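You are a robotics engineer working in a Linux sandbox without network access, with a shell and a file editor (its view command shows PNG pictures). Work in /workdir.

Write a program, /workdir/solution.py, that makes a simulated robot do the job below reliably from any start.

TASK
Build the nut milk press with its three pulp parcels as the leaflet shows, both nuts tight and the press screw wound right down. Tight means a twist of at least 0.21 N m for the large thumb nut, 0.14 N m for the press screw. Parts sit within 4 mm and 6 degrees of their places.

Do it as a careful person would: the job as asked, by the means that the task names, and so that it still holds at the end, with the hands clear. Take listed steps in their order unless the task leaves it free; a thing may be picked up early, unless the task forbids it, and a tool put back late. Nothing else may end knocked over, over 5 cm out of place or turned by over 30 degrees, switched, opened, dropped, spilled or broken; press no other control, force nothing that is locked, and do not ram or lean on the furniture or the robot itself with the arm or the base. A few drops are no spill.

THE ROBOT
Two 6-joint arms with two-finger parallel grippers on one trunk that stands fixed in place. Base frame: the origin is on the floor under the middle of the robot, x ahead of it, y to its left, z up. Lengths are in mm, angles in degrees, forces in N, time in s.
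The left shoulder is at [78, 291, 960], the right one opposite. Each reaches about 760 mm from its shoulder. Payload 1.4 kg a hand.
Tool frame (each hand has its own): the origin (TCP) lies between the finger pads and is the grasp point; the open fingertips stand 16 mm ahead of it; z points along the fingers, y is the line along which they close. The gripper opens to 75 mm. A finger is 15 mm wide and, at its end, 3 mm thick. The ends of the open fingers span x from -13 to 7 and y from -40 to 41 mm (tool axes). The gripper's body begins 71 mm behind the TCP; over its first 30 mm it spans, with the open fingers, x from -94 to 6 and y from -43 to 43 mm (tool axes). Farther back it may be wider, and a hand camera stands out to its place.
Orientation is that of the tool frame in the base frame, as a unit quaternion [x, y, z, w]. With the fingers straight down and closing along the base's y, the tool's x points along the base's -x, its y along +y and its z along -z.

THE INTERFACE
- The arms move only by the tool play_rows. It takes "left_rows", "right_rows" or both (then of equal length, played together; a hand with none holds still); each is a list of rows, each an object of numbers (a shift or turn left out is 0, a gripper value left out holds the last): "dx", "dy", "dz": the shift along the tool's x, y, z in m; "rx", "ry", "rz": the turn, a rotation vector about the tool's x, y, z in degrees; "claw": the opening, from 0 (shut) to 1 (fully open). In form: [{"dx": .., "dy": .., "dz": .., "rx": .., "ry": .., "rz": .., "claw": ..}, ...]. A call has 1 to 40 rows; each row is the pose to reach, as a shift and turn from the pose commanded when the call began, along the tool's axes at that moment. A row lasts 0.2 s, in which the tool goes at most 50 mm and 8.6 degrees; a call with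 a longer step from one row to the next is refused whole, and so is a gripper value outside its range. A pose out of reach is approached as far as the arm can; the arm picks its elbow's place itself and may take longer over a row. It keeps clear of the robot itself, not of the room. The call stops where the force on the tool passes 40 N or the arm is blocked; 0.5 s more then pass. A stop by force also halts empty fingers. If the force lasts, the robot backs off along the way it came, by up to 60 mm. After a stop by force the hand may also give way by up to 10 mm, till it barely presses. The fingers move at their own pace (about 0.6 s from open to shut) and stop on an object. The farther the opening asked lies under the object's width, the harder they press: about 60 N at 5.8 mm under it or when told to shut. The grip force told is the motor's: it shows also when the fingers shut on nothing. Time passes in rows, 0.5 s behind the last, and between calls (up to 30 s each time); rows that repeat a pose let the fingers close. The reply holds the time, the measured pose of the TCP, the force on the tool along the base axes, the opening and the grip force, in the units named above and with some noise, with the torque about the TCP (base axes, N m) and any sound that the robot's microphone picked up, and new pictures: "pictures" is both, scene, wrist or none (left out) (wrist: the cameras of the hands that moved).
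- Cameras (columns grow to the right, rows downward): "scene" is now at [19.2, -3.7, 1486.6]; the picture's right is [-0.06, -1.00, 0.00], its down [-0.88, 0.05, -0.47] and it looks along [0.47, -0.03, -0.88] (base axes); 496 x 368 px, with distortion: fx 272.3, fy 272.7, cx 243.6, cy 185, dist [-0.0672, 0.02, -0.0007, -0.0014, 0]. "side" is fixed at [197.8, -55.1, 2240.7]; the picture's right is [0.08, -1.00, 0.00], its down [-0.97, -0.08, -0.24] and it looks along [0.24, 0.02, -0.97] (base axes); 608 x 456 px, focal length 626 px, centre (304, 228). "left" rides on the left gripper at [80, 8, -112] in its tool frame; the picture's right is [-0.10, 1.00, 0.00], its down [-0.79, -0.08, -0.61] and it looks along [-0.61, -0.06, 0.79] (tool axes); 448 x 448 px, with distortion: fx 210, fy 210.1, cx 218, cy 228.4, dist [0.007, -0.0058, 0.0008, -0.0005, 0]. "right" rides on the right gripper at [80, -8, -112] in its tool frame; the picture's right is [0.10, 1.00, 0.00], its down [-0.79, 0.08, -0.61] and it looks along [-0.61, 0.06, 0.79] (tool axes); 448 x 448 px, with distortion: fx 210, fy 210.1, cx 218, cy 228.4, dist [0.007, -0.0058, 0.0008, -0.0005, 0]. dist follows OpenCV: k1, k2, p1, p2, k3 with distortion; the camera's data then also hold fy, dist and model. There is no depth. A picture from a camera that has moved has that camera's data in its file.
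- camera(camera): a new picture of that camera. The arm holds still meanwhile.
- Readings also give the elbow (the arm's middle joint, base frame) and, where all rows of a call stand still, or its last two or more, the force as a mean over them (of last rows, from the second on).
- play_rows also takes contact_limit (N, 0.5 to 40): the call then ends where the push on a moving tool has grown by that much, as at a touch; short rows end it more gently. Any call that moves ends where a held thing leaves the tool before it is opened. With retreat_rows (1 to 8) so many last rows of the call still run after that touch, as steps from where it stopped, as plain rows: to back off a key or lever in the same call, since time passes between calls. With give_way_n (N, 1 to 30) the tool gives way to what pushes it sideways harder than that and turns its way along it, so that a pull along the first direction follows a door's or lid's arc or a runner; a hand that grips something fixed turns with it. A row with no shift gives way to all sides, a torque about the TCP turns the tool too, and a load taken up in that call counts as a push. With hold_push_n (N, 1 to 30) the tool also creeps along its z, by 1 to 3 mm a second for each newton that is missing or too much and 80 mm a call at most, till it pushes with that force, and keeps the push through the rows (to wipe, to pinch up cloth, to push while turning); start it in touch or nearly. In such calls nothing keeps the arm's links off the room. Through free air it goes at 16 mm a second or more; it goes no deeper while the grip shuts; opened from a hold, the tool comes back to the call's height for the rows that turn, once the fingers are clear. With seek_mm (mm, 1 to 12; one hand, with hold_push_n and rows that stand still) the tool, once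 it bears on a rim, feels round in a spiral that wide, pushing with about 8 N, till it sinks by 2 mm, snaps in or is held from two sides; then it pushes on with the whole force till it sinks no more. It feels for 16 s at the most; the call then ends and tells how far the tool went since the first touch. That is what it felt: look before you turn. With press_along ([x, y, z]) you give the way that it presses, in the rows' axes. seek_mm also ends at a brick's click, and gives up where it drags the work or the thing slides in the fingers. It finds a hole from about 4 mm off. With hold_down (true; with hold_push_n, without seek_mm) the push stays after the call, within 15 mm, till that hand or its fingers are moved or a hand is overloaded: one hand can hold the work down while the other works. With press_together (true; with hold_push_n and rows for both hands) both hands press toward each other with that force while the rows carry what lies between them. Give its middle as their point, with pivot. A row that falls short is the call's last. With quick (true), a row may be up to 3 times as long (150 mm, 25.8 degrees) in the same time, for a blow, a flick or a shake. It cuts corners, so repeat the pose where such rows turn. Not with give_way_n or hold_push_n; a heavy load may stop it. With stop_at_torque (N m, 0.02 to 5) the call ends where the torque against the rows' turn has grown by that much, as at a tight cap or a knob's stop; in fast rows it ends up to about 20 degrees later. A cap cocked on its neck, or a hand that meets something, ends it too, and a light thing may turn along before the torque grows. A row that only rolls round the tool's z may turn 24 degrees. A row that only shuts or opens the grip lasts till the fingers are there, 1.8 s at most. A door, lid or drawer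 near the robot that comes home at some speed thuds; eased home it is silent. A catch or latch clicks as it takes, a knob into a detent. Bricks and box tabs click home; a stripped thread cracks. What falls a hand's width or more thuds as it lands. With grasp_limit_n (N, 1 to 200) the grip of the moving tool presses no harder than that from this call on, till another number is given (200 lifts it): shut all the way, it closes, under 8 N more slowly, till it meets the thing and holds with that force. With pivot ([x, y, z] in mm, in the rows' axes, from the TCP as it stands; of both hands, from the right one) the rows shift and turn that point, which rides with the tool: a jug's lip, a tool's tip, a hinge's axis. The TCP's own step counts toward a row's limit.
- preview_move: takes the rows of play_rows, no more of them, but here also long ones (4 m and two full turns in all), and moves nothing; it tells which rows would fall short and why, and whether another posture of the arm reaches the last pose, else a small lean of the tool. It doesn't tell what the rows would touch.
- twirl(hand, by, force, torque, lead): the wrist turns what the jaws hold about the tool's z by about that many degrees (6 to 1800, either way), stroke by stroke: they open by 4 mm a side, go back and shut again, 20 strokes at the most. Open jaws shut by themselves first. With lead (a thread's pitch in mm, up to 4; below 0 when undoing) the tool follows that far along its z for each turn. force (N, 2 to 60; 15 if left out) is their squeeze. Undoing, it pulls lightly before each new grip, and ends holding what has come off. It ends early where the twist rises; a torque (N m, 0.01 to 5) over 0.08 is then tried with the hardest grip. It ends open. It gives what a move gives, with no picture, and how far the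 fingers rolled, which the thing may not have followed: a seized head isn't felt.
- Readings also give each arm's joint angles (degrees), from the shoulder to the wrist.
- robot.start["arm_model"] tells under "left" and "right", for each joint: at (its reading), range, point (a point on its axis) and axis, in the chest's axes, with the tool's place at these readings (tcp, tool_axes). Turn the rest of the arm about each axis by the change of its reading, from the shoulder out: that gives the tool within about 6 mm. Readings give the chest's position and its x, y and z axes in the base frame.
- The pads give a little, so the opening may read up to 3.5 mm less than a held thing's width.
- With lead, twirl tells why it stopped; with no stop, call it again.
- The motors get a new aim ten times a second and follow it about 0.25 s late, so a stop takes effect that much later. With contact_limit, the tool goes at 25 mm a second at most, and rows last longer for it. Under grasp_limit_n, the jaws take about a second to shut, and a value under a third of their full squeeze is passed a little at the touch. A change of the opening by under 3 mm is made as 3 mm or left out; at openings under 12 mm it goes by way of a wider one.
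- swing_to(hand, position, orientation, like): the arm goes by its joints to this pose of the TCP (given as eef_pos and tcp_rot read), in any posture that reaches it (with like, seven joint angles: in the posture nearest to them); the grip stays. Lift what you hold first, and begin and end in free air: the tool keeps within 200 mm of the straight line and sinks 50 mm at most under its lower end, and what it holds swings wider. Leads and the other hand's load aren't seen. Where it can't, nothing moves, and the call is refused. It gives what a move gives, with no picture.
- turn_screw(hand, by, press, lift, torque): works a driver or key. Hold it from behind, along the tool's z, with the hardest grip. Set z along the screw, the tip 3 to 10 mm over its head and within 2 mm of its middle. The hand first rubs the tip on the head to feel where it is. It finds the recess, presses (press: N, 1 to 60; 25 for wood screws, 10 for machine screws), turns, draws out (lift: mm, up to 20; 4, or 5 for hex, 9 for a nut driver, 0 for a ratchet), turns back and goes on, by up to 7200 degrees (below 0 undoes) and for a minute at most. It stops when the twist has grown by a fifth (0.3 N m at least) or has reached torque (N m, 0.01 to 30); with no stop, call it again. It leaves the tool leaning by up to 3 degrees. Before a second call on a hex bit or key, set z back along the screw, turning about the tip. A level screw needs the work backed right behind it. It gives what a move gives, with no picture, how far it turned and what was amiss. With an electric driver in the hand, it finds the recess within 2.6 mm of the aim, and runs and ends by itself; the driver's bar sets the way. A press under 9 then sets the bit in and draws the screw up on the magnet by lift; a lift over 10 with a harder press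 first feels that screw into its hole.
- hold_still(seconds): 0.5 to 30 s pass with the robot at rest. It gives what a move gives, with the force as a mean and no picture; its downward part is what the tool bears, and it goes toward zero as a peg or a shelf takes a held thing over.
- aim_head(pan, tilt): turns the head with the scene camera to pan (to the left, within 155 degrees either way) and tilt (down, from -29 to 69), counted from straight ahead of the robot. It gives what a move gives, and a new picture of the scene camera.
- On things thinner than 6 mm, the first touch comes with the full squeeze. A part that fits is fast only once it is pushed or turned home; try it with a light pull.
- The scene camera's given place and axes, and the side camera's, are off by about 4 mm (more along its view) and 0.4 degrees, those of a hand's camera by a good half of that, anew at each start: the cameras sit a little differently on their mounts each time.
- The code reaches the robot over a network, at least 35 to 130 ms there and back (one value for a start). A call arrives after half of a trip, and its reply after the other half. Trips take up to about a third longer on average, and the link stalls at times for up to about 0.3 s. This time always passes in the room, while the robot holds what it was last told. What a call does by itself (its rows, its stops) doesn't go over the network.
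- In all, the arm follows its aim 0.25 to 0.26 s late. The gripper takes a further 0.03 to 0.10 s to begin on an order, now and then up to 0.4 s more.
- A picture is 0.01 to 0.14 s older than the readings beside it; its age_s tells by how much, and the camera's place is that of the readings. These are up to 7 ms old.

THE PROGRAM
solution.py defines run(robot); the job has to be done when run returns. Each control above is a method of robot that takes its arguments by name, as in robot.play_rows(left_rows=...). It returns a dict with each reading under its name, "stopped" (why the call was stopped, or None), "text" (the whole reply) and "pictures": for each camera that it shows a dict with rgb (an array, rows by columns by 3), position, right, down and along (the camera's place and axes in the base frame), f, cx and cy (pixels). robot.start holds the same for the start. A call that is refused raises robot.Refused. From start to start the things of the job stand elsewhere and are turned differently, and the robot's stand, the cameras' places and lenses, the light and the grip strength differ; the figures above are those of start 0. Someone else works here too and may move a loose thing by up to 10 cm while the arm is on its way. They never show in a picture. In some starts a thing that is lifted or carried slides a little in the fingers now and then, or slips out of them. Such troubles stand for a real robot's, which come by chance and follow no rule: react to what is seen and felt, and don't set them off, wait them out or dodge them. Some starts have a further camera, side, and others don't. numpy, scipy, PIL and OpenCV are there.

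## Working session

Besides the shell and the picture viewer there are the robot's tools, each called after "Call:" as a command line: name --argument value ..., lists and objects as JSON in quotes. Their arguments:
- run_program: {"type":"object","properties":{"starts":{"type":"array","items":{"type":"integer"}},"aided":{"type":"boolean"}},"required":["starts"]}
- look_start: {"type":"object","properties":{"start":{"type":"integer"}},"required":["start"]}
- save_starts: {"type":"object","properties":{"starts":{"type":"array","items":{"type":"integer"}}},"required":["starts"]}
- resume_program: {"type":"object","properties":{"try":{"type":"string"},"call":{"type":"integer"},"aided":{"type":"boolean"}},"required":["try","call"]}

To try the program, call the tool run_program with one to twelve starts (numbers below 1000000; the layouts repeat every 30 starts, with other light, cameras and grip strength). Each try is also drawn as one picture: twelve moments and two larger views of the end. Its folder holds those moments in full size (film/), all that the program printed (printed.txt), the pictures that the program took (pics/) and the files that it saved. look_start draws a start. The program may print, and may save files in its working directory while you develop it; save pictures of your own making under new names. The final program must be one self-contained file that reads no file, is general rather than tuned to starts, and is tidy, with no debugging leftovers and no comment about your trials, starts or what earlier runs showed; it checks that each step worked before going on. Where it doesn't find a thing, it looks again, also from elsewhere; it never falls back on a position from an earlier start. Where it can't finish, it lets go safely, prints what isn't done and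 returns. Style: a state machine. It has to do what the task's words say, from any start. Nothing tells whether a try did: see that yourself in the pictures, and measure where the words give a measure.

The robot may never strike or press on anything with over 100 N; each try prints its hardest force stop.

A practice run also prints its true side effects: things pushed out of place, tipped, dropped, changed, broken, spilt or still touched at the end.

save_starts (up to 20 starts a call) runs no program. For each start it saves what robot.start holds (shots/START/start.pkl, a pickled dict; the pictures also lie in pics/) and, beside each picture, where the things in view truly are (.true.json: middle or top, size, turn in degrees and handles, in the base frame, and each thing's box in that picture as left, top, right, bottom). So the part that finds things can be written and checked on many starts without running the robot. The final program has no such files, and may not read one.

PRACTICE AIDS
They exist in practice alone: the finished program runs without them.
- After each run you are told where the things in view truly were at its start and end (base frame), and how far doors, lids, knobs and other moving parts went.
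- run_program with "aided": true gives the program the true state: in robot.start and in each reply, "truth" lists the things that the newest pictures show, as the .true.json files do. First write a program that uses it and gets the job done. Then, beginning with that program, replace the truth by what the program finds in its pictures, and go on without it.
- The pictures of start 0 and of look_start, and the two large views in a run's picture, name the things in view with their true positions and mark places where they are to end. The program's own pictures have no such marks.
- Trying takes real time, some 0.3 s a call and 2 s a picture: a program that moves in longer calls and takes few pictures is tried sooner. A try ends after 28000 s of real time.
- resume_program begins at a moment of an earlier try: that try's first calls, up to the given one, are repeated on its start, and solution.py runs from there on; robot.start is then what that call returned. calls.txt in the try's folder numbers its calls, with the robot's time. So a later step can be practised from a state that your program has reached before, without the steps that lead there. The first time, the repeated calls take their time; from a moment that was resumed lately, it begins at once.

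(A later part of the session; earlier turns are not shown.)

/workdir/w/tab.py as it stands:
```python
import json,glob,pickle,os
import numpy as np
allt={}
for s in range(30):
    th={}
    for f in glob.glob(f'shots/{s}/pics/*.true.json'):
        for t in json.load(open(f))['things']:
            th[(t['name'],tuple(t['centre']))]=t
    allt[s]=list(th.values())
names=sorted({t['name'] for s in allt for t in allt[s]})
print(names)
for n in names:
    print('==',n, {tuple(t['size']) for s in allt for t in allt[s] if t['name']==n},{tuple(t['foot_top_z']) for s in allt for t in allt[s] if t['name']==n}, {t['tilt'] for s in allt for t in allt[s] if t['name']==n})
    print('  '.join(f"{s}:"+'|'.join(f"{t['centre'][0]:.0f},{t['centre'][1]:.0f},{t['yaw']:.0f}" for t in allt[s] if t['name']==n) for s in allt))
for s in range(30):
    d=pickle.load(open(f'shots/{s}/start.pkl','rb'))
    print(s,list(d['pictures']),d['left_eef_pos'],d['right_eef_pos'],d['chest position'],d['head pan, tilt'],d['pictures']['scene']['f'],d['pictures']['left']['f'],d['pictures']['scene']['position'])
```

```bash
cd /workdir && cat src/f_arm.py src/g_plan.py
```

```text
# ------------------------------------------------------------------ moving an arm

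class Trouble(Exception):
    """A step didn't work; it may be tried again."""


class Arm:
    """Drives one arm by its joints, making up for their friction and for the errors of their readings."""
    # Errors: the arm's foot, the joints' zeros, their give under load, the tool, and what is left at the present pose.
    PRIOR = np.array([3, 3, 3, 0.4, 0.4, 0.4, 1, 1.2, 1.2, 1.6, 1.6, 1.6, 0.01, 0.12, 0.15, 0.8, 0.8, 0.3,
                      1, 1, 1, 0.4, 0.4, 0.4, 0.8, 0.8, 0.8, 0.25, 0.25, 0.25])
    PULSE_GAIN = np.array([1.0, 1.2, 1.3, 0.7, 0.7, 0.6])

    def __init__(self, robot, world, name):
        self.robot, self.world, self.name = robot, world, name
        self.side = 1 if name == 'left' else -1
        self.root = np.array([60.0, 300.0 * self.side, 960.0])
        self.mount = camera_mount(self.side)
        self.errors, self.slots = np.zeros(len(self.PRIOR)), world.allot(self.PRIOR)
        self.both = [self]
        self.friction, self.sag = FRICTION.copy(), SAG.copy()
        self.threshold = np.tile(1.5 * FRICTION, (2, 1))
        self.held, self.q = None, np.zeros(6)
        self.read(robot.start)
        self.aim, self.last_seen_from = self.q.copy(), self.q.copy()

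    def read(self, reply):
        r = reply[self.name + '_joint angles']
        q = np.array([-self.side * r[0], r[1], r[3], r[4], self.side * (r[5] - 90), -self.side * r[6]])
        J = np.radians(jacobian(self.root, q)[:3] * 1000)
        miss = reply[self.name + '_eef_pos'] - forward(self.root, q)[:3, 3]
        q += J.T @ np.linalg.solve(J @ J.T + 4 * np.eye(3), miss)
        self.q = np.clip(self.q, q - PLAY, q + PLAY)
        self.opening = reply[self.name + '_opening']
        self.reply = reply

    # -- the true pose

    def true_pose(self, q, errors=None):
        e = self.errors if errors is None else errors
        T, points, axes = chain(self.root, q)
        centres = np.array([(points[1] + points[2]) / 2, (points[2] + points[3]) / 2, points[4], apply(T, np.array([-44, 0, -90.0]))])
        weights = np.array([0.0137, 0.0098, 0.0069, 0.0069]) * (np.arange(6)[:, None] < (2, 3, 5, 6))
        levers = weights @ centres - weights.sum(1)[:, None] * points
        load = levers[:, 0] * axes[:, 1] - levers[:, 1] * axes[:, 0]
        bent = forward(np.zeros(3), q + e[6:12] + e[12:18] * load)
        return shifted(twist(e[:6]) @ bent @ twist(e[18:24] + e[24:]), self.root)

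    def camera_derivatives(self, q):
        back = inv(self.true_pose(q) @ self.mount)
        return np.array([untwist(back @ self.true_pose(q, self.errors + 0.01 * unit) @ self.mount) * 100
                         for unit in np.eye(len(self.errors))]).T

    def age_errors(self, q):
        """What the error model left over at the last picture holds the less, the farther the arm has gone since."""
        keep = 0.9 * np.exp(-np.linalg.norm(q - self.last_seen_from) / 40)
        self.last_seen_from = q
        local, cov = slice(self.slots.stop - 6, self.slots.stop), self.world.cov
        self.errors[-6:] *= keep
        cov[local] *= keep
        cov[:, local] *= keep
        cov[local, local] += np.diag(self.PRIOR[-6:] ** 2 * (1 - keep ** 2))

    @property
    def pose(self):
        return self.true_pose(self.q)

    def solve(self, T, margin=0.0, rounds=2):
        """The readings at which the tool truly is at T; None if it can't get there."""
        q = inverse(self.root, T)
        for share in (0.02, 0.05):
            if q is None:
                q = inverse(self.root, shifted(T, share * (self.root - T[:3, 3])))
        if not within_limits(q, -8):
            return None
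        for _ in range(rounds):
            q = inverse(self.root, T @ inv(self.true_pose(q)) @ forward(self.root, q))
            if q is None:
                return None
        return q if within_limits(q, margin) else None

    # -- rows

    def rows(self, aims, claw=None):
        back = inv(forward(self.root, self.aim))
        rows = []
        for aim in aims:
            step = untwist(back @ forward(self.root, aim)) * (0.001, 0.001, 0.001, 1, 1, 1)
            rows.append(dict(zip(('dx', 'dy', 'dz', 'rx', 'ry', 'rz'), step.tolist())))
            if claw is not None:
                rows[-1]['claw'] = float(np.clip(claw / 75, 0, 1))
        return rows

    def send(self, aims, claw=None, **options):
        """Gives the motors these aims, one for each row."""
        steps, last = [], self.aim
        for aim in np.clip(aims, JOINT_LOW - (1.5, 1.5, 8, 1.5, 1.5, 1.5), JOINT_HIGH + 1.5):
            distance, angle = gap(forward(self.root, last), forward(self.root, aim))
            n = int(max(distance / 46, angle / 8)) + 1
            steps += [last + (aim - last) * (i + 1) / n for i in range(n)]
            last = aim
        for i in range(0, len(steps), 40):
            part = steps[i:i + 40]
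            extra = options if i + 40 >= len(steps) else {}
            self.read(self.robot.play_rows(**{self.name + '_rows': self.rows(part, claw)}, **extra))
            self.aim = part[-1]
            if self.reply['stopped'] or any('out of reach' in key for key in self.reply):
                self.aim = self.balance(self.q)
                raise Trouble(f'the {self.name} arm was stopped: {self.reply["stopped"]}')

    def jump(self, q):
        """Goes to q in free air by an absolute command, after which the motors' aim is known."""
        T = forward(self.root, q)
        self.read(self.robot.swing_to(hand=self.name, position=T[:3, 3].tolist(), orientation=quaternion(T[:3, :3]).tolist()))
        self.aim = q.copy()

    def push(self, force, q=None):
        """How much further the aims must lie for the tool to exert this force (N, room axes)."""
        return jacobian(self.root, self.q if q is None else q)[:3].T @ force / STIFFNESS

    def balance(self, q):
        """The aims that hold the arm and its load at q without leaning on the friction."""
        return q + self.sag + (self.push((0, 0, PARTS[self.held.kind].weight), q) if self.held else 0)

    def lead(self, goals):
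        """Aims that make the joints pass through the goals in spite of their friction, and each joint's last way."""
        at, aim, way, aims = self.q, self.aim, np.zeros(6), []
        for goal in goals:
            moves = np.abs(goal - at) > STILL + PLAY
            way = np.where(moves, np.sign(goal - at), way)
            aim = np.where(moves, self.balance(goal) + way * self.friction, aim)
            at = np.where(moves, goal, at)
            aims.append(aim)
        return aims, way

    def follow(self, goals, claw=None, free=False, **options):
        """Passes through the goals. Where it ends in free air, what it misses by refines friction and sag."""
        aims, way = self.lead(goals)
        travelled = np.abs(goals[-1] - goals[max(0, len(goals) - 6)]) > 1
        self.send(aims + aims[-1:], claw, **options)
        if free:
            miss = np.clip(goals[-1] - self.q, -0.8, 0.8) * travelled
            self.sag += 0.12 * miss
            self.friction = np.clip(self.friction + 0.12 * miss * way, 0.5 * FRICTION, 1.7 * FRICTION)

    def relax(self, claw=None, rows=1, **options):
        """Puts every aim in the middle of its joint's friction, so that nothing creeps or presses."""
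        self.send([self.balance(self.q)] * rows, claw, **options)

    def pulse(self, change):
        """Moves joints by less than they slip when pulled steadily."""
        before, middle, way = self.q, self.balance(self.q), (change > 0).astype(int)
        moves = np.abs(change) > STILL
        size = moves * np.sign(change) * (self.threshold[way, range(6)] + np.abs(change) / self.PULSE_GAIN)
        self.send([middle + size, middle + moves * change])
        missing = np.clip((change - (self.q - before)) * np.sign(change), -0.5, 0.3) / self.PULSE_GAIN
        self.threshold[way, range(6)] += 0.6 * moves * missing
        self.threshold = np.clip(self.threshold, FRICTION, 2.5 * FRICTION)

    def pace(self, corners, speed=1.0):
        """Rows along straight stretches of joint space, easing out at the end."""
        dense = [corners[0]]
        for a, b in zip(corners, corners[1:]):
            n = int(np.abs(b - a).max() / 4) + 1
            dense += [a + (b - a) * (i + 1) / n for i in range(n)]
        poses = [forward(self.root, q) for q in dense]
        times = np.cumsum([0] + [max(np.max(np.divide(gap(A, B), (40, 7))), 1e-6) / speed for A, B in zip(poses, poses[1:])])
        n = int(times[-1]) + 2
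        share = np.r_[0.4, np.ones(n - 2), 0.5, 0.15]
        moments = np.cumsum(share) / share.sum() * times[-1]
        return list(np.array([np.interp(moments, times, column) for column in np.array(dense).T]).T)

    def line(self, T, speed=0.4):
        """Rows along the straight line from the tool's pose to T."""
        start = self.pose
        n = int(np.max(np.divide(gap(start, T), (10, 3)))) + 1
        corners = [self.solve(between(start, T, (i + 1) / n)) for i in range(n)]
        if any(q is None for q in corners):
            raise Trouble(f'the {self.name} arm does not reach along a line')
        return self.pace([self.q] + corners, speed)

    # -- looking

    def view(self):
        """A new picture of the hand's camera, with the hand blanked out."""
        view = View(self.robot.camera(camera=self.name)['pictures'][self.name])
        view.q, view.opening = self.q, self.opening
        return view

    def take_in(self, view):
        pieces = finger_pieces(view.opening) + [box_corners(box) + (0, 0, 6) for box in PALM]
        view.blank([apply(inv(self.mount), piece) for piece in pieces], 2)
        self.world.observe(view, self, view.q)
        return view

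    def look(self):
        return self.take_in(self.view())

    def find_mount(self, views):
        """Finds the camera's place on the hand from the open fingers, which are the same in all these views."""
        view = views[0]
        shared = view.smooth
        view.smooth = np.median([each.smooth for each in views], axis=0).astype(np.float32)
        prior, shift = np.diag([2.0, 2.0, 2.5, 0.15, 0.15, 0.15]) ** 2, np.zeros(6)
        for spread in (None, 2, 1.5, 1.2, 1, 0.8, 0.8):
            view.T = camera_mount(self.side) @ twist(shift)
            edges = Edges(view, finger_outline(view.opening), np.eye(4), masked=False)
            uv, moves, _ = edges.linearise(inv(view.T))
            if spread is None:
                shift = best_shift(view, uv, edges.normals, moves, prior)
            else:
                offsets, trust = edges.match(uv, spread)
                shift = np.linalg.solve(np.linalg.inv(prior) + moves.T @ (moves * trust[:, None]),
                                        moves.T @ (trust * (offsets + moves @ shift)))
        self.mount, view.smooth = camera_mount(self.side) @ twist(shift), shared


# ------------------------------------------------------------------ keeping clear, and choosing grasps

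class Hold:
    """A way to pinch a part: at (x, y), the jaws moving across the given directions, the tips down to low."""

    def __init__(self, x, y, directions, width, low, high, cost=0.0, final=True):
        self.x, self.y, self.directions, self.width, self.low, self.high = x, y, directions, width, low, high
        self.cost, self.final = cost, final        # final: good enough for setting it on the press


class Part:
    def __init__(self, weight, squeeze, holds):
        self.weight, self.squeeze, self.holds = weight, squeeze, holds


def along(places, width, low, high):
    return [Hold(x, 0, [0], width, low, high, abs(x) / 2, abs(x) <= 40) for x in sorted({*places, *np.negative(places)})]


def around(width, low, high):
    return [Hold(0, 0, [0], width, low, high)]


PARTS = {
    'cup': Part(0.4, 20, around(55, 20, 36)),
    'sieve': Part(0.4, 20, around(57, 13, 24)),
    'pan': Part(1.5, 200, [Hold(0, -62, [90, 270], 20, 1, 11)]
                + [Hold(x, y, [90, 270], 2, 4, 17, 30, False) for x in (-69, 69) for y in (-30, 0, 30)]
                + [Hold(x, y, [0, 180], 2, 4, 17, 30, False) for x in (-40, 40) for y in (-47, 47)]),
    'short rack': Part(0.4, 200, along([0, 15, 30, 50], 56, 1, 10)),
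    'parcel': Part(0.6, 6, along([0, 12, 25], 52, 2.5, 16)),
    'rack': Part(0.5, 200, along([0, 10, 20, 35, 60, 85], 56, 0.5, 8)),
    'board': Part(1.0, 200, along([0, 10, 20, 35, 60, 85], 56, 1, 11) + [Hold(0, 0, range(0, 180, 15), 45, 11, 16, 45, False)]),
    'block': Part(0.2, 30, around(36, 7, 16)),
    'bar': Part(1.5, 200, along([0, 20, 40, 70], 34, 2, 14)),
    'collar': Part(0.2, 30, around(22, 1, 8)),
    'nut': Part(0.5, 30, around(30, 5.5, 15)),
    'screw': Part(0.5, 30, around(44, 36, 50)),
}
TILTS = (0, 8, -8, 15, -15, 22, -22, 30, -30, 38, 45, 50, 55)


class Grasp:
    """The tool's pose in a part's frame, leaning about the line along which the jaws close."""

    def __init__(self, hold, direction, tilt):
        self.hold, self.tilt = hold, tilt
        self.opening = min(75, hold.width + 22)
        self.cost = hold.cost + abs(tilt) / 3 + (tilt / 10) ** 2
        R = tool((0, 0, 0), direction, tilt)[:3, :3]
        pad = R @ (-1.5, 0, 16 - (hold.high - hold.low) / 2)
        lowest = min((R @ (x, 0, 16))[2] for x in FINGER[0, 1:3])
        self.T = pose(R, (hold.x - pad[0], hold.y - pad[1], hold.low - lowest))


GRASPS = {kind: sorted((Grasp(hold, direction, tilt) for hold in part.holds for direction in hold.directions for tilt in TILTS),
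                       key=lambda grasp: grasp.cost) for kind, part in PARTS.items()}


def turns(kind, T):
    """The poses that look the same as T."""
    return [T @ flat(0, 0, 0, yaw) for yaw in np.arange(0, 360, SHAPES[kind].period or 15)]


def grid_in(box, step):
    axes = [np.linspace(low, high, int((high - low) / step) + 2) for low, high in box]
    points = np.array(np.meshgrid(*axes)).reshape(3, -1).T
    return points[((points == box[:, 0]) | (points == box[:, 1])).any(1)]


def finger_points():
    points = []
    for z in np.r_[16:-20:-3, -20:-68:-6]:
        x0, x1, thick = (np.interp(-z, -FINGER[:, 0], column) for column in FINGER[:, 1:].T)
        points += [(x, y, z) for x in np.linspace(x0, x1, int((x1 - x0) / 7) + 2) for y in np.linspace(0, thick, int(thick / 12) + 2)]
    return np.array(points)


class Obstacles:
    """Height maps of the scene, widened by several margins."""
    CELL, CORNER, CELLS = 2.0, np.array([-300.0, -1000.0]), (700, 1050)
    FINGER = finger_points()
    CAMERA = grid_in(np.array([[-12, 12], [-12, 12], [-22, 2]], float), 11)
    PALM = np.vstack([grid_in(PALM[0], 10), grid_in(np.array([[-10, 70], [-8, 8], [-130, -118]], float), 10)])

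    def __init__(self, world, without=(), extra=()):
        self.prisms = [(box_corners([(-300, 135), (-450, 450), (0,)])[:, :2], 895.0)]
        for shape, T in [(thing.shape, thing.T) for thing in world.things if not thing.arm and thing not in without] + list(extra):
            rim = np.array([(np.cos(a), np.sin(a), 0) for a in np.arange(16) * np.pi / 8])
            solids = [box_corners(box) for box in shape.boxes]
            solids += [np.vstack([rim * outer + (x, y, z) for z in (low, high)]) for x, y, _, outer, low, high in shape.tubes]
            self.prisms += [(apply(T, solid)[:, :2], apply(T, solid)[:, 2].max()) for solid in solids]
        self.prisms.sort(key=lambda prism: prism[1])
        self.maps = {}

    def heights(self, points, margin):
        if margin not in self.maps:
            heights = self.maps[margin] = np.full(self.CELLS, TABLE, np.float32)
            for outline, top in self.prisms:
                hull = cv2.convexHull(np.round((outline - self.CORNER)[:, ::-1] / self.CELL * 16).astype(np.int32))
                cv2.fillConvexPoly(heights, hull, float(top), shift=4)
                cv2.polylines(heights, [hull], True, float(top), max(1, int(2 * margin / self.CELL)), shift=4)
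        i = np.clip(np.round((points[:, :2] - self.CORNER) / self.CELL), 0, np.subtract(self.CELLS, 1)).astype(int)
        return self.maps[margin][i[:, 0], i[:, 1]]

    def above(self, points, margin, clearance):
        return (points[:, 2] >= self.heights(points, margin) + clearance).all()

    def allow(self, arm, q, opening, roomy=False, load=None, T=None):
        """Whether hand and forearm are clear at q. With roomy, by enough for travelling, and so is the load."""
        T = arm.true_pose(q) if T is None else T
        half = self.FINGER + (0, opening / 2, 0)
        if not self.above(apply(T, np.vstack([half, half * (1, -1, 1)])), *((12, 14) if roomy else (2, -1))):
            return False
        if not self.above(apply(T, np.vstack([self.PALM, apply(arm.mount, self.CAMERA)])), *((14, 14) if roomy else (4, 3))):
            return False
        if load and not self.above(apply(T @ load.T, load.shape.points[::2]), 12, 14):
            return False
        _, points, axes = chain(arm.root, q)
        balls = [points[2] + (points[3] - points[2]) * share for share in np.linspace(0, 1, 8)]
        balls += [points[4], points[4] - 58 * axes[4], apply(T, np.array([-44, 0, -128.0]))]
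        return self.above(np.array(balls), *((46, 46) if roomy else (36, 34)))


def strain(q):
    """A cost that grows near the joints' limits."""
    room = np.minimum(q - JOINT_LOW, JOINT_HIGH - q)
    return np.sum(np.maximum(0, (5, 5, 20, 8, 12, 16) - room) ** 2) / 20 + abs(q[5]) / 30 + abs(q[4]) / 10


def best_pose(arm, obstacles, grasp, places, rise):
    """The cost and the best of these poses of a part at which the arm can hold it so and lift it straight up."""
    options = []
    for T in places:
        q = arm.solve(T @ grasp.T, 2, rounds=1)
        if q is not None:
            options.append((strain(q), q, T))
    for cost, q, T in sorted(options, key=lambda option: option[0]):
        if obstacles.allow(arm, q, grasp.opening, T=T @ grasp.T):
            high = arm.solve(raised(T @ grasp.T, rise), 1, rounds=1)
            if high is not None:
                return max(cost, strain(high) / 2), T
    return None


def route(arm, obstacles, goal, opening):
    """Corners in joint space that lead to the goal: up from both ends, drawn in as far as needed, and across."""
    tucked = inverse(arm.root, tool(arm.root + (290, 0, 85), 0, 12))

    def passable(a, b):
        n = int(np.max(np.abs(b - a) / (2.5, 2.5, 3, 5, 6, 8))) + 1
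        return all(obstacles.allow(arm, a + (b - a) * i / n, opening, True, arm.held) for i in range(n + 1))

    def exits(q):
        found, climb = [], [q]
        for height in range(0, 260, 20):
            if height:
                top = arm.solve(raised(arm.true_pose(q), height), rounds=1)
                if top is None:
                    break
                climb = climb + [top]
            if obstacles.allow(arm, climb[-1], opening, True, arm.held) and height % 40 == 0 or not found:
                for share in (0, 0.3, 0.6, 1):
                    inner = climb[-1] + share * (tucked - climb[-1]) * (0, 1, 1, 1, 1, 0)
                    if not passable(climb[-1], inner):
                        break
                    found.append((height + 300 * share, climb + [inner]))
        return found or [(1000, climb + [climb[-1] + (tucked - climb[-1]) * (0, 1, 1, 1, 1, 0)])]

    if passable(arm.q, goal):
        return [arm.q, goal]
    outs, backs = exits(arm.q), exits(goal)
    for _, out, back in sorted(((a + b, out, back) for a, out in outs for b, back in backs), key=lambda pair: pair[0]):
        if passable(out[-1], back[-1]):
            return out + back[::-1]
    raise Trouble(f'no way for the {arm.name} arm')
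```

```bash
cd /workdir && cat src/h_skills.py dev/harness.py dev/t_phys.py dev/load.py dev/mk.sh dev/plot.py
```

```text
# ------------------------------------------------------------------ picking and placing

HOVER = 40.0


def note(*words):
    print(*words, flush=True)


class Hands:
    """What the two arms can do with the things in the world."""

    def __init__(self, robot):
        self.robot, self.world = robot, World()
        self.left, self.right = (Arm(robot, self.world, name) for name in ('left', 'right'))
        self.left.both = self.right.both = [self.left, self.right]

    def travel(self, arm, T, opening=None):
        goal = arm.solve(T)
        if goal is None:
            raise Trouble(f'out of the {arm.name} arm\'s reach')
        corners = route(arm, Obstacles(self.world), goal, max(arm.opening, opening or 0))
        arm.follow(arm.pace(corners), opening, free=True)

    def plan(self, arm, thing, targets, rise, final=True):
        """The cheapest grasp for carrying the thing to one of the targets, with both poses of the thing."""
        obstacles, best = Obstacles(self.world, [thing]), None
        for grasp in GRASPS[thing.kind]:
            if best and grasp.cost >= best[0]:
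                break
            if grasp.hold.final or not final:
                start = best_pose(arm, obstacles, grasp, turns(thing.kind, thing.T), HOVER)
                end = start and best_pose(arm, obstacles, grasp, targets, rise)
                if end and (not best or grasp.cost + start[0] + end[0] < best[0]):
                    best = grasp.cost + start[0] + end[0], grasp, start[1], end[1]
        return best and best[1:]

    def pick(self, arm, thing, grasp, start):
        thing.T = start
        self.world.put(thing, start, LYING * 2)
        self.travel(arm, raised(start @ grasp.T, HOVER), grasp.opening)
        arm.look()
        if (thing.quality or 0) < 0.45:
            raise Trouble(f'the {thing.kind} is not where it was')
        target = thing.T @ grasp.T
        arm.follow(arm.line(raised(target, 8)), free=True)
        arm.follow(arm.line(target, 0.15))
        note('   at grasp', untwist(inv(target) @ arm.pose))
        part = PARTS[thing.kind]
        arm.relax(0, 2, grasp_limit_n=part.squeeze)
        note('   closed', arm.opening, arm.reply[arm.name + '_gripper_force'])
        if abs(arm.opening - grasp.hold.width) > 5:
            raise Trouble(f'the jaws missed the {thing.kind}')
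        T = inv(arm.pose) @ thing.T
        T = twist(np.r_[0, 0, 0, -untwist(T @ grasp.T)[3:] * (1, 0, bool(thing.shape.period))]) @ T
        T[1, 3] -= apply(T, np.array([grasp.hold.x, grasp.hold.y, (grasp.hold.low + grasp.hold.high) / 2]))[1]
        self.world.put(thing, T, [1.2, 1.2, 1.0, 1, 1, 1], arm)
        arm.held, arm.grasp = thing, grasp
        arm.follow(arm.line(raised(arm.pose, HOVER + 24 * (thing.kind == 'screw'))))
        arm.relax()
        arm.look()
        note('   lifted', thing.quality, untwist(inv(T) @ thing.T), 'z', thing.place[2, 3] - TABLE)

    def release(self, arm, rise):
        thing = arm.held
        T = thing.place
        arm.held = None
        arm.relax()
        arm.relax(min(75, arm.grasp.hold.width + 16), 2)
        self.world.put(thing, T, [1.5, 1.5, 1.5, 1.5, 1.5, 1.5])
        arm.follow(arm.line(raised(arm.pose, rise)))
        arm.look()

    def put(self, arm, target):
        thing = arm.held
        self.travel(arm, raised(target @ inv(thing.T), HOVER))
        arm.follow(arm.line(raised(target @ inv(thing.T), 5)), free=True)
        arm.follow(arm.line(raised(target @ inv(thing.T), -3), 0.15))
        self.release(arm, HOVER)
        self.world.put(thing, flat(*thing.T[:2, 3], TABLE, yaw_of(thing.T)), LYING * 2)

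    def correction(self, arm, target):
        """Turns of the shoulder and the wrist that would bring the held thing's origin and heading to the target."""
        place = arm.held.place
        _, points, axes = chain(arm.root, arm.q)
        J = np.vstack([np.radians(np.cross(axes, place[:3, 3] - points)).T, axes[:, 2]])
        miss = np.r_[target[:3, 3] - place[:3, 3], wrap(yaw_of(target) - yaw_of(place))]
        joints = [1, 3, 4, 5] if arm.held.shape.period else [1, 3, 4]
        change = np.zeros(6)
        change[joints] = np.linalg.solve(J[:len(joints), joints], miss[:len(joints)])
        wrist = J[:, 3:] @ change[3:]
        return change, np.hypot(*wrist[:2]) + abs(np.radians(wrist[3])) * arm.held.shape.size[0] / 2 * (len(joints) - 3)

    def align(self, arm, target, tolerance):
        """Trims the wrist until lowering the shoulder alone would land the held thing on the target."""
        for _ in range(8):
            change, miss = self.correction(arm, target)
            note('     miss %.2f' % miss, change)
            if miss < tolerance:
                break
            arm.pulse(change * (0, 0, 0, 1, 1, 1))


# ---- development harness
import pickle, time, traceback
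np.set_printoptions(precision=2, suppress=True, linewidth=200)
class Logged:
    def __init__(s, robot):
        s._r = robot; s.log = [('start', {}, robot.start)]; s.start = robot.start; s.Refused = robot.Refused
    def __getattr__(s, name):
        f = getattr(s._r, name)
        def call(**kw):
            rep = f(**kw); s.log.append((name, kw, rep)); return rep
        return call
    def save(s): pickle.dump(s.log, open('log.pkl', 'wb'))
KIND={'press base':'base','catch cup':'cup','brass sieve':'sieve','drip pan':'pan','short drain rack':'short rack','pulp parcel':'parcel','long press rack':'rack','pressing board':'board','red thrust block':'block','green cross bar':'bar','steel collar':'collar','large thumb nut':'nut'}
def at(a, r, head, z, tilt=0, roll=0):
    return tool(np.r_[a.root[:2] + r * rot('z', head)[:2, 0], z], head, tilt, roll)
def true_things(truth):
    if isinstance(truth, dict): truth = truth['things']
    return [(KIND[t['name']], flat(*t['centre'][:2], TABLE, t['yaw']) @ flat(0, 18 * (t['name'] == 'drip pan'))) for t in truth]
SEAT = {'cup': (0, -60, 14), 'sieve': (0, -60, 38), 'pan': (0, 28, 68), 'short rack': (0, 28, 70)}
TRUTH2 = [('base', 437, 300, -99), ('cup', 256, 125, 0), ('sieve', 227, 7, 0), ('pan', 556, 78, -90), ('short rack', 706, 18, 17), ('parcel', 362, 115, 13), ('rack', 381, 622, 93), ('parcel', 385, 32, 2), ('rack', 463, 566, -89), ('parcel', 326, -162, -92),
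          ('board', 566, 580, 86), ('block', 192, 518, 0), ('bar', 281, 640, 95), ('collar', 455, -86, 0), ('collar', 394, -63, 0), ('nut', 299, -14, 0), ('holder', 306, 340, 0)]
def setup(R):
    H = Hands(R); W = H.world
    for k, x, y, yaw in TRUTH2 + EXTRA: W.add(k, flat(x, y, TABLE, yaw), 2)
    for a in (H.right, H.left):
        a.jump(inverse(a.root, at(a, 230, a.q[0], 1030, 10))); V = []
        if a.side < 0: H.left.jump(inverse(H.left.root, at(H.left, 230, H.left.q[0], 1030, 10)))
        for r, head, z, tilt, roll in [(300, -25, 1000, 8, 0), (290, 10, 1000, 5, 30), (300, 45, 1000, 8, -25), (450, 5, 1030, 25, -15)]:
            a.follow(a.pace([a.q, inverse(a.root, at(a, r, -head * a.side, z, tilt, -roll * a.side))]), free=True); V.append(a.view())
        a.find_mount(V)
        for v in V: a.take_in(v)
        if a.side < 0: a.follow(a.pace([a.q, inverse(a.root, at(a, 230, -50, 1030, 10))]), free=True)
    return H
def seat(H, a, thing, local, entry, rise):
    base = H.world.of_kind('base')[0]
    grasp, start, end = H.plan(a, thing, turns(thing.kind, base.T @ flat(*local)), rise)
    note(thing.kind, 'tilt', grasp.tilt, 'hold', grasp.hold.x, grasp.hold.y, 't', a.reply['clock'])
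    local = inv(base.T) @ end
    H.pick(a, thing, grasp, start)
    H.travel(a, raised(end @ inv(thing.T), rise)); a.look()
    for lip in entry:
        a.follow(a.line(raised(base.T @ local @ inv(thing.T), lip + 4)), free=True); a.relax(); a.look()
        note('   hover', thing.quality, untwist(inv(base.T @ local) @ thing.place))
        H.align(a, raised(base.T @ local, lip), .4); a.look()
        H.align(a, raised(base.T @ local, lip), .4)
        ch, _ = H.correction(a, raised(base.T @ local, lip - 4)); ch *= (0, 1, 0, 0, 0, 0)
        a.follow([a.q + ch * k for k in (.1, .4, .7, 1)])
        note('   lowered', untwist(inv(base.T @ local) @ thing.place), 'lip', lip)
    a.follow(a.line(raised(base.T @ local @ inv(thing.T), -3), .2))
    note('   down', untwist(inv(base.T @ local) @ thing.place), a.reply['left_force']); a.look()
    note('   seen', thing.quality, untwist(inv(base.T @ local) @ thing.place))
    H.release(a, HOVER); thing.fitted = True
    note('   left', thing.quality, untwist(inv(base.T @ local) @ thing.place))
EXTRA = [('screw', 250, 375, 0)]
def run(robot):
    R = Logged(robot)
    try:
        H = setup(R); W = H.world; a = H.left
        for t in W.things: note(t.kind, t.T[:2, 3], yaw_of(t.T))
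        seat(H, a, W.of_kind('cup')[0], SEAT['cup'], [4], 40)
        seat(H, a, W.of_kind('sieve')[0], SEAT['sieve'], [12], 40)
        seat(H, a, W.of_kind('pan')[0], SEAT['pan'], [7], 40)
    except Exception: traceback.print_exc()
    R.save()
import sys,glob,json,pickle,time;sys.path.insert(0,'/workdir/dev')
for f in sorted(glob.glob('/workdir/src/*.py')): exec(compile(open(f).read(),f,'exec'))
from plot import *
np.set_printoptions(precision=2,suppress=True,linewidth=200)
KIND={'press base':'base','catch cup':'cup','brass sieve':'sieve','drip pan':'pan','short drain rack':'short rack','pulp parcel':'parcel','long press rack':'rack','pressing board':'board','red thrust block':'block','green cross bar':'bar','steel collar':'collar','large thumb nut':'nut'}
def truth(s):
    th={}
    for f in glob.glob(f'/workdir/shots/{s%30}/pics/*.true.json'):
        for t in json.load(open(f))['things']: th[(t['name'],tuple(t['centre']))]=t
    return [(KIND[t['name']],flat(*t['centre'][:2],TABLE,t['yaw'])@flat(0,18*(t['name']=='drip pan'))) for t in th.values()]
def overlay(view,items,z=2,gain=.7):
    im=cv2.resize((255*(view.rgb/255.)**gain).astype(np.uint8),None,fx=z,fy=z,interpolation=cv2.INTER_CUBIC)
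    e=cv2.resize(view.free,None,fx=z,fy=z,interpolation=0);im[(cv2.dilate(e,np.ones((2,2)))>e)]=(0,0,255)
    for sh,T in items:
        ed=Edges(view,sh,T,items)
        for p in view.pixels(apply(T,ed.points)): cv2.circle(im,tuple(np.round(((p+.5)*z-.5)*16).astype(int)),12,(0,255,255),-1,cv2.LINE_AA,4)
    return im
def views_of(run,arms):
    L=pickle.load(open(f'/workdir/runs/{run}/log.pkl','rb'));V=[]
    for name,kw,rep in L[1:]:
        if 'left_joint angles' in rep:
            for a in arms.values(): a.read(rep)
        for c,p in (rep.get('pictures') or {}).items():
            if c in arms: v=View(p);v.q=arms[c].q;v.opening=arms[c].opening;v.arm=arms[c];v.T0=v.T;V.append(v)
    return V
def fresh(s):
    class R: start=pickle.load(open(f'/workdir/shots/{s%30}/start.pkl','rb'))
    W=World();arms={n:Arm(R,W,n) for n in('left','right')}
    for a in arms.values(): a.both=list(arms.values())
    return W,arms
cd /workdir; cat src/*.py dev/harness.py "$@" > solution.py; python -m py_compile solution.py
import numpy as np, cv2
def plot(series, w=600, h=400, title='', lines=True):
    im=np.full((h,w,3),255,np.uint8);X=np.concatenate([s[0] for s in series]);Y=np.concatenate([s[1] for s in series])
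    x0,x1,y0,y1=X.min(),X.max()+1e-9,Y.min(),Y.max()+1e-9
    f=lambda x,y:(int(45+(x-x0)/(x1-x0)*(w-55)),int(h-25-(y-y0)/(y1-y0)*(h-45)))
    def ticks(a,b):
        s=10**np.floor(np.log10((b-a)/3));s*=[1,2,5][int(np.searchsorted([8,16],(b-a)/s))];return np.arange(np.ceil(a/s)*s,b,s)
    for t in ticks(x0,x1): cv2.line(im,f(t,y0),f(t,y1),(220,220,220));cv2.putText(im,'%g'%round(t,5),(f(t,y0)[0]-10,h-8),0,.4,(0,0,0))
    for t in ticks(y0,y1): cv2.line(im,f(x0,t),f(x1,t),(220,220,220));cv2.putText(im,'%g'%round(t,5),(2,f(x0,t)[1]+4),0,.4,(0,0,0))
    for s,c in zip(series,[(200,0,0),(0,0,220),(0,140,0),(160,0,160),(0,150,150),(0,0,0)]*9):
        p=[f(x,y) for x,y in zip(s[0],s[1])]
        if lines: cv2.polylines(im,[np.array(p)],False,c,1,cv2.LINE_AA)
        for q in p: cv2.circle(im,q,2,c,-1)
    cv2.putText(im,title,(50,14),0,.5,(0,0,0));return im
def grid(ims,cols,path='/workdir/w/a.png'):
    h=max(i.shape[0] for i in ims);w=max(i.shape[1] for i in ims);W=np.zeros((-(-len(ims)//cols)*h,cols*w,3),np.uint8)
    for k,i in enumerate(ims): W[k//cols*h:k//cols*h+i.shape[0],k%cols*w:k%cols*w+i.shape[1]]=i
    cv2.imwrite(path,W[:,:,::-1])
```

View /workdir/start0/pics/000_scene.png

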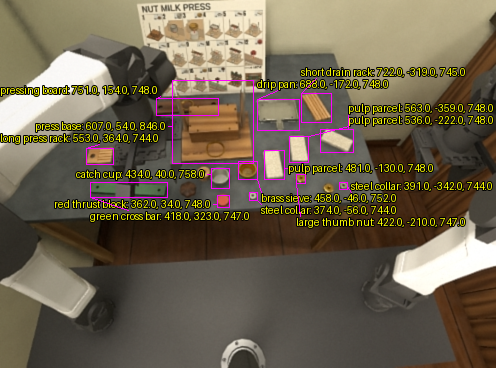

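```bash
cd /workdir && python w/tab.py | head -70; ls runs/003_start2/pics runs/004_start0/pics | head -50
```

```text
['brass sieve', 'catch cup', 'drip pan', 'green cross bar', 'large thumb nut', 'long press rack', 'press base', 'pressing board', 'pulp parcel', 'red thrust block', 'short drain rack', 'steel collar']
== brass sieve {(57.0, 57.0, 24.0)} {(740.0, 764.0)} {0}
0:458,-46,-94  1:289,-84,2  2:227,7,-123  3:359,-137,86  4:294,27,-146  5:347,98,59  6:354,-8,90  7:431,-2,-170  8:386,-54,-95  9:361,-253,117  10:303,-302,57  11:275,-80,-49  12:264,123,48  13:273,22,-101  14:332,-285,87  15:362,307,-47  16:239,100,106  17:223,166,85  18:473,-307,40  19:337,-2,7  20:267,-102,178  21:360,-23,-104  22:351,-25,-88  23:331,-208,-78  24:354,-251,178  25:716,147,-90  26:328,-101,151  27:390,90,122  28:363,-56,-91  29:286,114,-111
== catch cup {(55.0, 55.0, 36.0)} {(740.0, 776.0)} {0}
0:434,40,-29  1:275,219,-18  2:256,125,0  3:394,10,37  4:344,125,2  5:280,204,-21  6:329,297,-70  7:323,-125,-176  8:374,-148,106  9:356,170,-90  10:329,276,-160  11:368,-19,112  12:354,149,-87  13:288,321,-157  14:278,33,-177  15:487,31,125  16:225,426,33  17:299,112,-175  18:366,103,86  19:342,253,101  20:205,295,30  21:416,66,-88  22:435,32,23  23:374,75,-147  24:425,2,177  25:416,155,-89  26:354,319,89  27:613,-37,-167  28:355,24,-91  29:279,368,-9
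== drip pan {(140.0, 132.0, 17.0)} {(740.0, 757.0)} {0}
0:688,-172,-90  1:670,-200,82  2:538,78,-90  3:638,-172,-90  4:580,-71,-86  5:594,-62,-97  6:669,-138,-81  7:651,-202,-102  8:633,-199,-88  9:659,-44,-69  10:603,-38,-10  11:602,-170,-88  12:579,-24,-85  13:588,-72,-90  14:589,-89,-100  15:687,-110,0  16:540,-84,5  17:546,-59,67  18:613,-64,-89  19:608,-67,-91  20:552,-124,6  21:647,-121,-82  22:676,-112,-93  23:644,-124,-98  24:638,-122,-90  25:663,-38,-100  26:646,-24,-87  27:737,-80,-93  28:603,-212,26  29:590,-69,-93
== green cross bar {(232.0, 34.0, 14.0)} {(740.0, 754.0)} {0}
0:418,323,83  1:351,387,-85  2:281,640,95  3:398,325,-90  4:345,474,-96  5:311,398,-103  6:398,375,-90  7:367,326,-102  8:378,398,-87  9:372,561,134  10:334,489,-102  11:310,311,59  12:327,490,-98  13:352,539,-94  14:334,398,-80  15:452,403,-88  16:298,429,-90  17:289,469,-94  18:307,451,-81  19:342,431,-91  20:297,432,-92  21:375,383,-81  22:404,366,90  23:363,337,112  24:371,351,100  25:408,499,-91  26:383,487,-94  27:406,360,-93  28:332,369,80  29:348,425,-90
== large thumb nut {(30.0, 30.0, 15.0)} {(740.0, 755.0)} {0}
0:422,-210,-61  1:381,-197,-89  2:299,-14,-95  3:391,-238,-85  4:443,-198,-113  5:296,-163,-82  6:337,-159,-20  7:379,-216,4  8:393,-276,-67  9:312,-25,-22  10:337,-102,-69  11:334,-260,-118  12:334,-87,-82  13:342,-8,97  14:299,-31,102  15:409,-196,-105  16:261,-108,-108  17:319,-149,-122  18:314,-122,-91  19:404,-239,-133  20:391,-283,-69  21:367,-166,-103  22:379,-190,-96  23:367,-136,-143  24:522,-213,-100  25:383,-8,-109  26:412,-84,-110  27:394,-55,-104  28:339,-252,131  29:297,-28,-110
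== long press rack {(226.0, 56.0, 8.0)} {(740.0, 748.0)} {0}
0:553,364,-89|722,365,-174  1:425,381,-88|509,370,-94  2:381,622,93|463,566,-89  3:474,328,-88|561,323,91  4:419,421,-90|531,446,-91  5:431,414,-94|521,422,-91  6:467,439,-88|581,397,-90  7:480,350,-91|568,349,-91  8:481,343,-88|575,322,-89  9:277,257,95|513,465,-90  10:430,425,-88|521,427,-90  11:433,315,-89|519,315,-89  12:428,456,-87|514,465,-91  13:436,420,-98|530,434,89  14:426,432,-89|514,409,-92  15:526,353,-93|615,384,-90  16:382,410,-92|487,445,102  17:370,418,-91|476,480,-93  18:415,463,-95|540,460,-71  19:412,419,-86|527,415,-83  20:383,346,-92|474,370,-93  21:460,381,-90|548,388,-88  22:486,359,-88|564,365,-91  23:477,379,-84|601,391,-90  24:482,405,-89|564,389,92  25:479,496,-88|573,486,-93  26:469,506,-96|621,582,-87  27:487,477,-89|579,424,-89  28:418,331,-94|525,333,-76  29:423,413,-87|506,414,-91
== press base {(240.0, 195.0, 212.0)} {(740.0, 952.0)} {0}
0:607,54,-89  1:503,109,-92  2:437,300,-99  3:581,43,-92  4:493,151,-93  5:531,159,-93  6:556,98,-88  7:626,49,-80  8:574,53,83  9:510,203,-92  10:556,159,177  11:525,56,-88  12:506,189,-89  13:514,135,-89  14:595,144,92  15:672,97,-93  16:502,147,-81  17:503,166,-8  18:565,147,-86  19:555,152,-94  20:523,92,-88  21:586,115,177  22:624,75,0  23:573,112,-92  24:600,100,-85  25:564,200,-90  26:555,211,-92  27:554,151,92  28:510,36,-91  29:524,150,-88
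== pressing board {(226.0, 56.0, 16.0)} {(740.0, 756.0)} {0}
0:751,154,-89  1:617,390,-105  2:566,580,86  3:661,310,-87  4:664,486,-114  5:597,434,-91  6:661,404,-90  7:702,352,77  8:664,380,-87  9:598,460,-90  10:647,464,-118  11:643,353,-86  12:612,461,-100  13:659,362,91  14:625,415,-108  15:705,371,-96  16:599,514,-98  17:589,472,97  18:763,492,-96  19:706,466,-23  20:639,434,3  21:691,364,-108  22:676,369,78  23:756,405,51  24:648,396,-90  25:679,466,-91  26:732,460,-84  27:665,465,95  28:650,347,-93  29:605,428,-93
== pulp parcel {(100.0, 52.0, 16.0)} {(740.0, 756.0)} {0}
0:481,-130,1|536,-222,-2|563,-359,-125  1:413,-77,-16|485,-210,27|357,-358,157  2:362,115,13|385,32,2|326,-162,-92  3:475,-132,-6|501,-211,-1|511,-295,1  4:432,-36,-10|426,-115,3|399,-291,9  5:450,-16,-6|429,-128,-4|454,-262,-30  6:485,-85,-4|501,-160,2|493,-322,139  7:499,-139,-10|474,-222,8|541,-351,10  8:484,-141,-5|480,-235,-1|559,-345,94  9:401,21,11|413,-88,10|493,-202,-89  10:384,-23,10|426,-124,-3|441,-200,2  11:446,-119,4|452,-195,3|452,-290,29  12:392,21,-6|434,-72,2|429,-165,0  13:447,-32,-1|442,-143,-6|470,-276,-116  14:431,-33,-13|425,-127,0|441,-200,2  15:476,-64,4|535,-154,0|575,-271,135  16:314,-22,26|391,-167,0|332,-296,-10  17:342,-46,-5|400,-154,106|379,-283,-98  18:421,-30,1|426,-112,5|425,-220,0  19:444,-25,-6|442,-119,0|534,-193,7  20:392,-79,-5|404,-200,-15|433,-359,17  21:488,-39,-6|488,-138,-4|489,-325,-142  22:465,-80,10|501,-164,7|487,-256,-12  23:461,-81,-4|498,-154,2|491,-250,2  24:501,-77,2|502,-149,-2|584,-304,-51  25:397,69,-2|490,-34,-21|503,-167,-18  26:366,99,33|425,-17,3|505,-188,113  27:488,-31,-7|470,-130,1|491,-200,2  28:419,-132,1|440,-232,-1|366,-334,22  29:442,-28,-1|440,-109,8|509,-228,3
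== red thrust block {(36.0, 36.0, 16.0)} {(740.0, 756.0)} {0}
0:362,34,-85  1:651,165,-169  2:192,518,-39  3:337,260,13  4:281,291,112  5:277,-45,-72  6:319,418,-125  7:341,-38,-43  8:402,16,-93  9:341,104,-10  10:289,19,-60  11:302,152,-175  12:285,227,5  13:330,115,14  14:344,90,0  15:371,151,-22  16:233,221,-31  17:248,260,82  18:265,168,-175  19:350,-97,-83  20:386,142,-87  21:330,58,161  22:342,-136,-74  23:400,-4,143  24:311,190,-2  25:340,378,177  26:316,499,-96  27:309,428,-76  28:282,-33,155  29:286,32,17
== short drain rack {(128.0, 56.0, 10.0)} {(740.0, 750.0)} {0}
0:722,-319,14  1:530,-329,177  2:706,18,17  3:432,-381,9  4:683,-238,138  5:736,-178,-71  6:743,-302,-70  7:687,-401,-1  8:749,-372,-171  9:671,-201,173  10:674,-253,-159  11:634,-324,-35  12:612,-191,-124  13:682,-253,-92  14:696,-265,61  15:753,-274,-24  16:664,-196,86  17:548,-261,106  18:592,-242,119  19:777,-214,85  20:708,-280,-116  21:679,-307,133  22:717,-299,-96  23:641,-304,-178  24:707,-283,-119  25:740,-221,-131  26:712,-202,42  27:723,-253,90  28:618,-387,134  29:683,-229,-30
== steel collar {(22.0, 22.0, 8.0)} {(740.0, 748.0)} {0}
0:391,-342,87|374,-56,-158  1:317,37,44|269,57,-28  2:455,-86,77|394,-63,132  3:678,-295,-18|767,-211,-88  4:352,252,135|534,-217,-104  5:352,26,62|359,-22,120  6:414,29,-98|487,-237,-153  7:364,15,-86|445,180,29  8:339,-273,140|749,-280,-58  9:427,-174,143|381,-178,-88  10:292,108,-47|346,72,-177  11:312,-325,-52|347,-139,18  12:289,27,1|303,326,14  13:352,-62,106|314,-175,-111  14:425,38,-156|413,106,-4  15:401,-337,-82|388,-88,-116  16:335,99,-69|234,-208,-158  17:291,23,70|288,-250,120  18:288,-213,31|274,43,179  19:649,-293,39|481,-299,146  20:455,-269,72|249,-180,-175  21:424,212,-150|396,-231,-28  22:347,-313,74|362,-240,-117  23:398,-213,-178|333,-274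,93  24:340,-44,-43|402,-182,-115  25:387,304,-55|350,126,-19  26:474,-95,81|329,200,-71  27:537,-326,28|332,-32,-33  28:329,-176,-59|470,-355,169  29:348,-158,-37|582,-307,-23
0 ['scene', 'right', 'left', 'side'] [295.8, 152.5, 1009.4] [269.6, -450.3, 977.9] [-0.2, -0.1, 959.9] [-3.2, 61.7] 272.3 210.0 [  19.2   -3.7 1486.6]
1 ['scene', 'right', 'left', 'side'] [281.9, 183.4, 1016.5] [268.4, -51.9, 979.1] [-0.0, 0.0, 960.1] [3.7, 57.6] 240.4 210.0 [  23.8    4.6 1491.4]
2 ['scene', 'right', 'left', 'side'] [278.5, 415.4, 1021.2] [267.3, 24.8, 981.4] [-0.0, 0.0, 959.9] [30.0, 63.1] 236.6 210.0 [   9.    31.8 1484.9]
3 ['scene', 'right', 'left', 'side'] [292.6, 161.5, 979.4] [265.3, -460.3, 1010.0] [-0.1, 0.1, 960.0] [13.0, 65.6] 208.5 210.0 [  13.    13.6 1482.3]
4 ['scene', 'right', 'left', 'side'] [316.0, 236.2, 980.1] [291.6, -405.0, 976.7] [0.0, -0.0, 960.1] [15.5, 55.9] 243.3 210.0 [  23.3   19.2 1493.5]
5 ['scene', 'right', 'left', 'side'] [330.6, 295.6, 1009.4] [288.7, -410.7, 976.3] [-0.1, 0.1, 960.0] [5.6, 59.1] 225.8 210.0 [  22.     6.7 1489.5]
6 ['scene', 'right', 'left', 'side'] [302.0, 146.5, 1011.7] [283.6, -435.0, 1007.4] [0.0, 0.2, 959.9] [5.0, 54.2] 237.5 210.0 [  27.4    6.4 1495.6]
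7 ['scene', 'right', 'left', 'side'] [315.0, 103.2, 982.0] [258.5, -461.7, 975.9] [-0.2, 0.2, 959.9] [-0.5, 56.4] 269.0 210.0 [ 2.5200e+01 -6.0000e-01  1.4928e+03]
8 ['scene', 'right', 'left', 'side'] [311.4, 133.7, 983.1] [262.6, -454.5, 979.1] [-0.2, -0.2, 960.0] [10.3, 53.1] 276.3 210.0 [  27.6   13.4 1497. ]
9 ['scene', 'right', 'left', 'side'] [290.3, 274.0, 1019.8] [272.7, 1.8, 980.6] [-0.0, 0.1, 959.9] [16.1, 58.4] 268.9 210.0 [  20.4   19.1 1490.4]
10 ['scene', 'right', 'left', 'side'] [329.2, 218.7, 981.4] [268.4, -21.2, 982.5] [0.2, 0.0, 960.0] [14.8, 50.3] 217.9 210.0 [  29.    19.7 1500.8]
11 ['scene', 'right', 'left', 'side'] [297.2, 150.2, 980.2] [266.7, -453.2, 976.6] [-0.0, -0.1, 960.0] [2.1, 54.3] 262.9 210.0 [  27.5    2.6 1495.5]
12 ['scene', 'right', 'left', 'side'] [315.2, 243.5, 1019.6] [271.6, -1.4, 981.3] [-0.0, 0.1, 959.9] [16.7, 57.2] 213.7 210.0 [  21.4   20.2 1491.8]
13 ['scene', 'right', 'left', 'side'] [312.7, 302.2, 1022.6] [297.3, -395.8, 980.9] [0.1, -0.1, 959.9] [8.5, 56.5] 241.4 210.0 [  24.4   10.5 1492.7]
14 ['scene', 'right', 'left', 'side'] [337.0, 260.0, 980.5] [288.9, -417.0, 1004.7] [0.3, 0.3, 959.9] [13.6, 60.2] 267.6 210.0 [  19.2   15.7 1488.3]
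15 ['scene', 'right', 'left', 'side'] [296.3, 152.8, 1028.4] [282.2, -436.2, 976.7] [-0.1, 0.1, 960.0] [9.1, 52.5] 239.1 210.0 [  28.5   11.9 1497.8]
16 ['scene', 'right', 'left', 'side'] [318.6, 235.9, 1007.7] [269.1, -15.5, 981.1] [-0.1, -0.1, 959.9] [15.9, 59.8] 233.3 210.0 [  19.    18.5 1488.8]
17 ['scene', 'right', 'left', 'side'] [315.2, 242.8, 1026.4] [270.6, -4.1, 981.7] [-0.0, 0.1, 960.0] [12.9, 58.7] 266.6 210.0 [  21.1   15.4 1490.1]
18 ['scene', 'right', 'left', 'side'] [319.0, 239.0, 979.8] [294.9, -401.7, 977.4] [0.2, 0.1, 960.0] [20.1, 55.7] 220.2 210.0 [  21.7   24.8 1493.7]
19 ['scene', 'right', 'left', 'side'] [342.5, 287.8, 980.7] [289.5, -416.2, 978.5] [-0.0, 0.0, 959.9] [17.2, 54.8] 255.6 210.0 [  23.8   21.7 1494.9]
20 ['scene', 'right', 'left', 'side'] [288.5, 165.9, 979.4] [279.0, -430.8, 977.3] [0.0, 0.0, 960.1] [4.6, 51.4] 215.1 210.0 [  30.2    6.1 1499.3]
21 ['scene', 'right', 'left', 'side'] [325.8, 226.7, 980.6] [281.6, -433.8, 976.7] [-0.0, 0.1, 959.9] [13.0, 61.7] 236.7 210.0 [  17.6   14.7 1486.5]
22 ['scene', 'right', 'left', 'side'] [293.1, 160.0, 1024.6] [273.1, -445.7, 978.0] [-0.1, -0.0, 960.0] [7.5, 58.4] 264.2 210.0 [  22.4    9.  1490.3]
23 ['scene', 'right', 'left', 'side'] [293.8, 153.7, 980.5] [276.4, -438.4, 977.9] [-0.1, -0.0, 960.0] [10.9, 53.4] 271.4 210.0 [  27.1   14.  1496.7]
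24 ['scene', 'right', 'left', 'side'] [277.4, 185.4, 1009.1] [277.8, -437.5, 976.3] [-0.0, 0.1, 959.8] [19.7, 63.2] 206.1 210.0 [  13.8   21.4 1484.8]
25 ['scene', 'right', 'left', 'side'] [303.9, 300.3, 1019.6] [299.4, -397.7, 976.9] [-0.0, 0.0, 960.0] [7.5, 48.8] 251.5 210.0 [  32.3   10.3 1502.8]
26 ['scene', 'right', 'left', 'side'] [301.2, 254.7, 979.8] [300.4, -386.3, 978.9] [-0.2, -0.1, 960.2] [16.3, 57.3] 243.3 210.0 [  21.5   19.8 1491.8]
27 ['scene', 'right', 'left', 'side'] [315.5, 242.4, 980.5] [289.4, -412.8, 977.3] [-0.2, 0.1, 960.1] [8.9, 55.6] 243.8 210.0 [  25.3   11.2 1493.8]
28 ['scene', 'right', 'left', 'side'] [300.4, 141.5, 980.6] [300.4, -143.8, 1007.4] [-0.0, 0.0, 960.0] [9.9, 59.4] 230.7 210.0 [  21.    11.8 1489.3]
29 ['scene', 'right', 'left', 'side'] [333.5, 212.3, 980.1] [288.7, -411.0, 975.1] [0.1, -0.1, 959.9] [17.4, 60.5] 273.8 210.0 [  17.8   20.  1487.7]
runs/003_start2/pics:
000_left.json
000_left.png
000_right.json
000_right.png
000_scene.json
000_scene.png
000_side.json
000_side.png
002_left.json
002_left.png
002_scene.json
002_scene.png
004_left.json
004_left.png
006_left.json
006_left.png
008_left.json
008_left.png
012_left.json
012_left.png
014_left.json
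014_left.png
017_left.json
017_left.png
020_left.json
020_left.png
023_left.json
023_left.png
025_left.json
025_left.png
030_left.json
030_left.png
032_left.json
032_left.png
035_left.json
035_left.png
037_scene.json
037_scene.png

runs/004_start0/pics:
000_left.json
000_left.png
000_right.json
000_right.png
000_scene.json
000_scene.png
000_side.json
000_side.png
```

```bash
cd /workdir && sed -i "s/^EXTRA = .*/EXTRA = [('screw',238,328,0),('nut',252,-95,0)]/" dev/t_phys.py && sh dev/mk.sh dev/t_phys.py && echo ok
```

```text
ok
```

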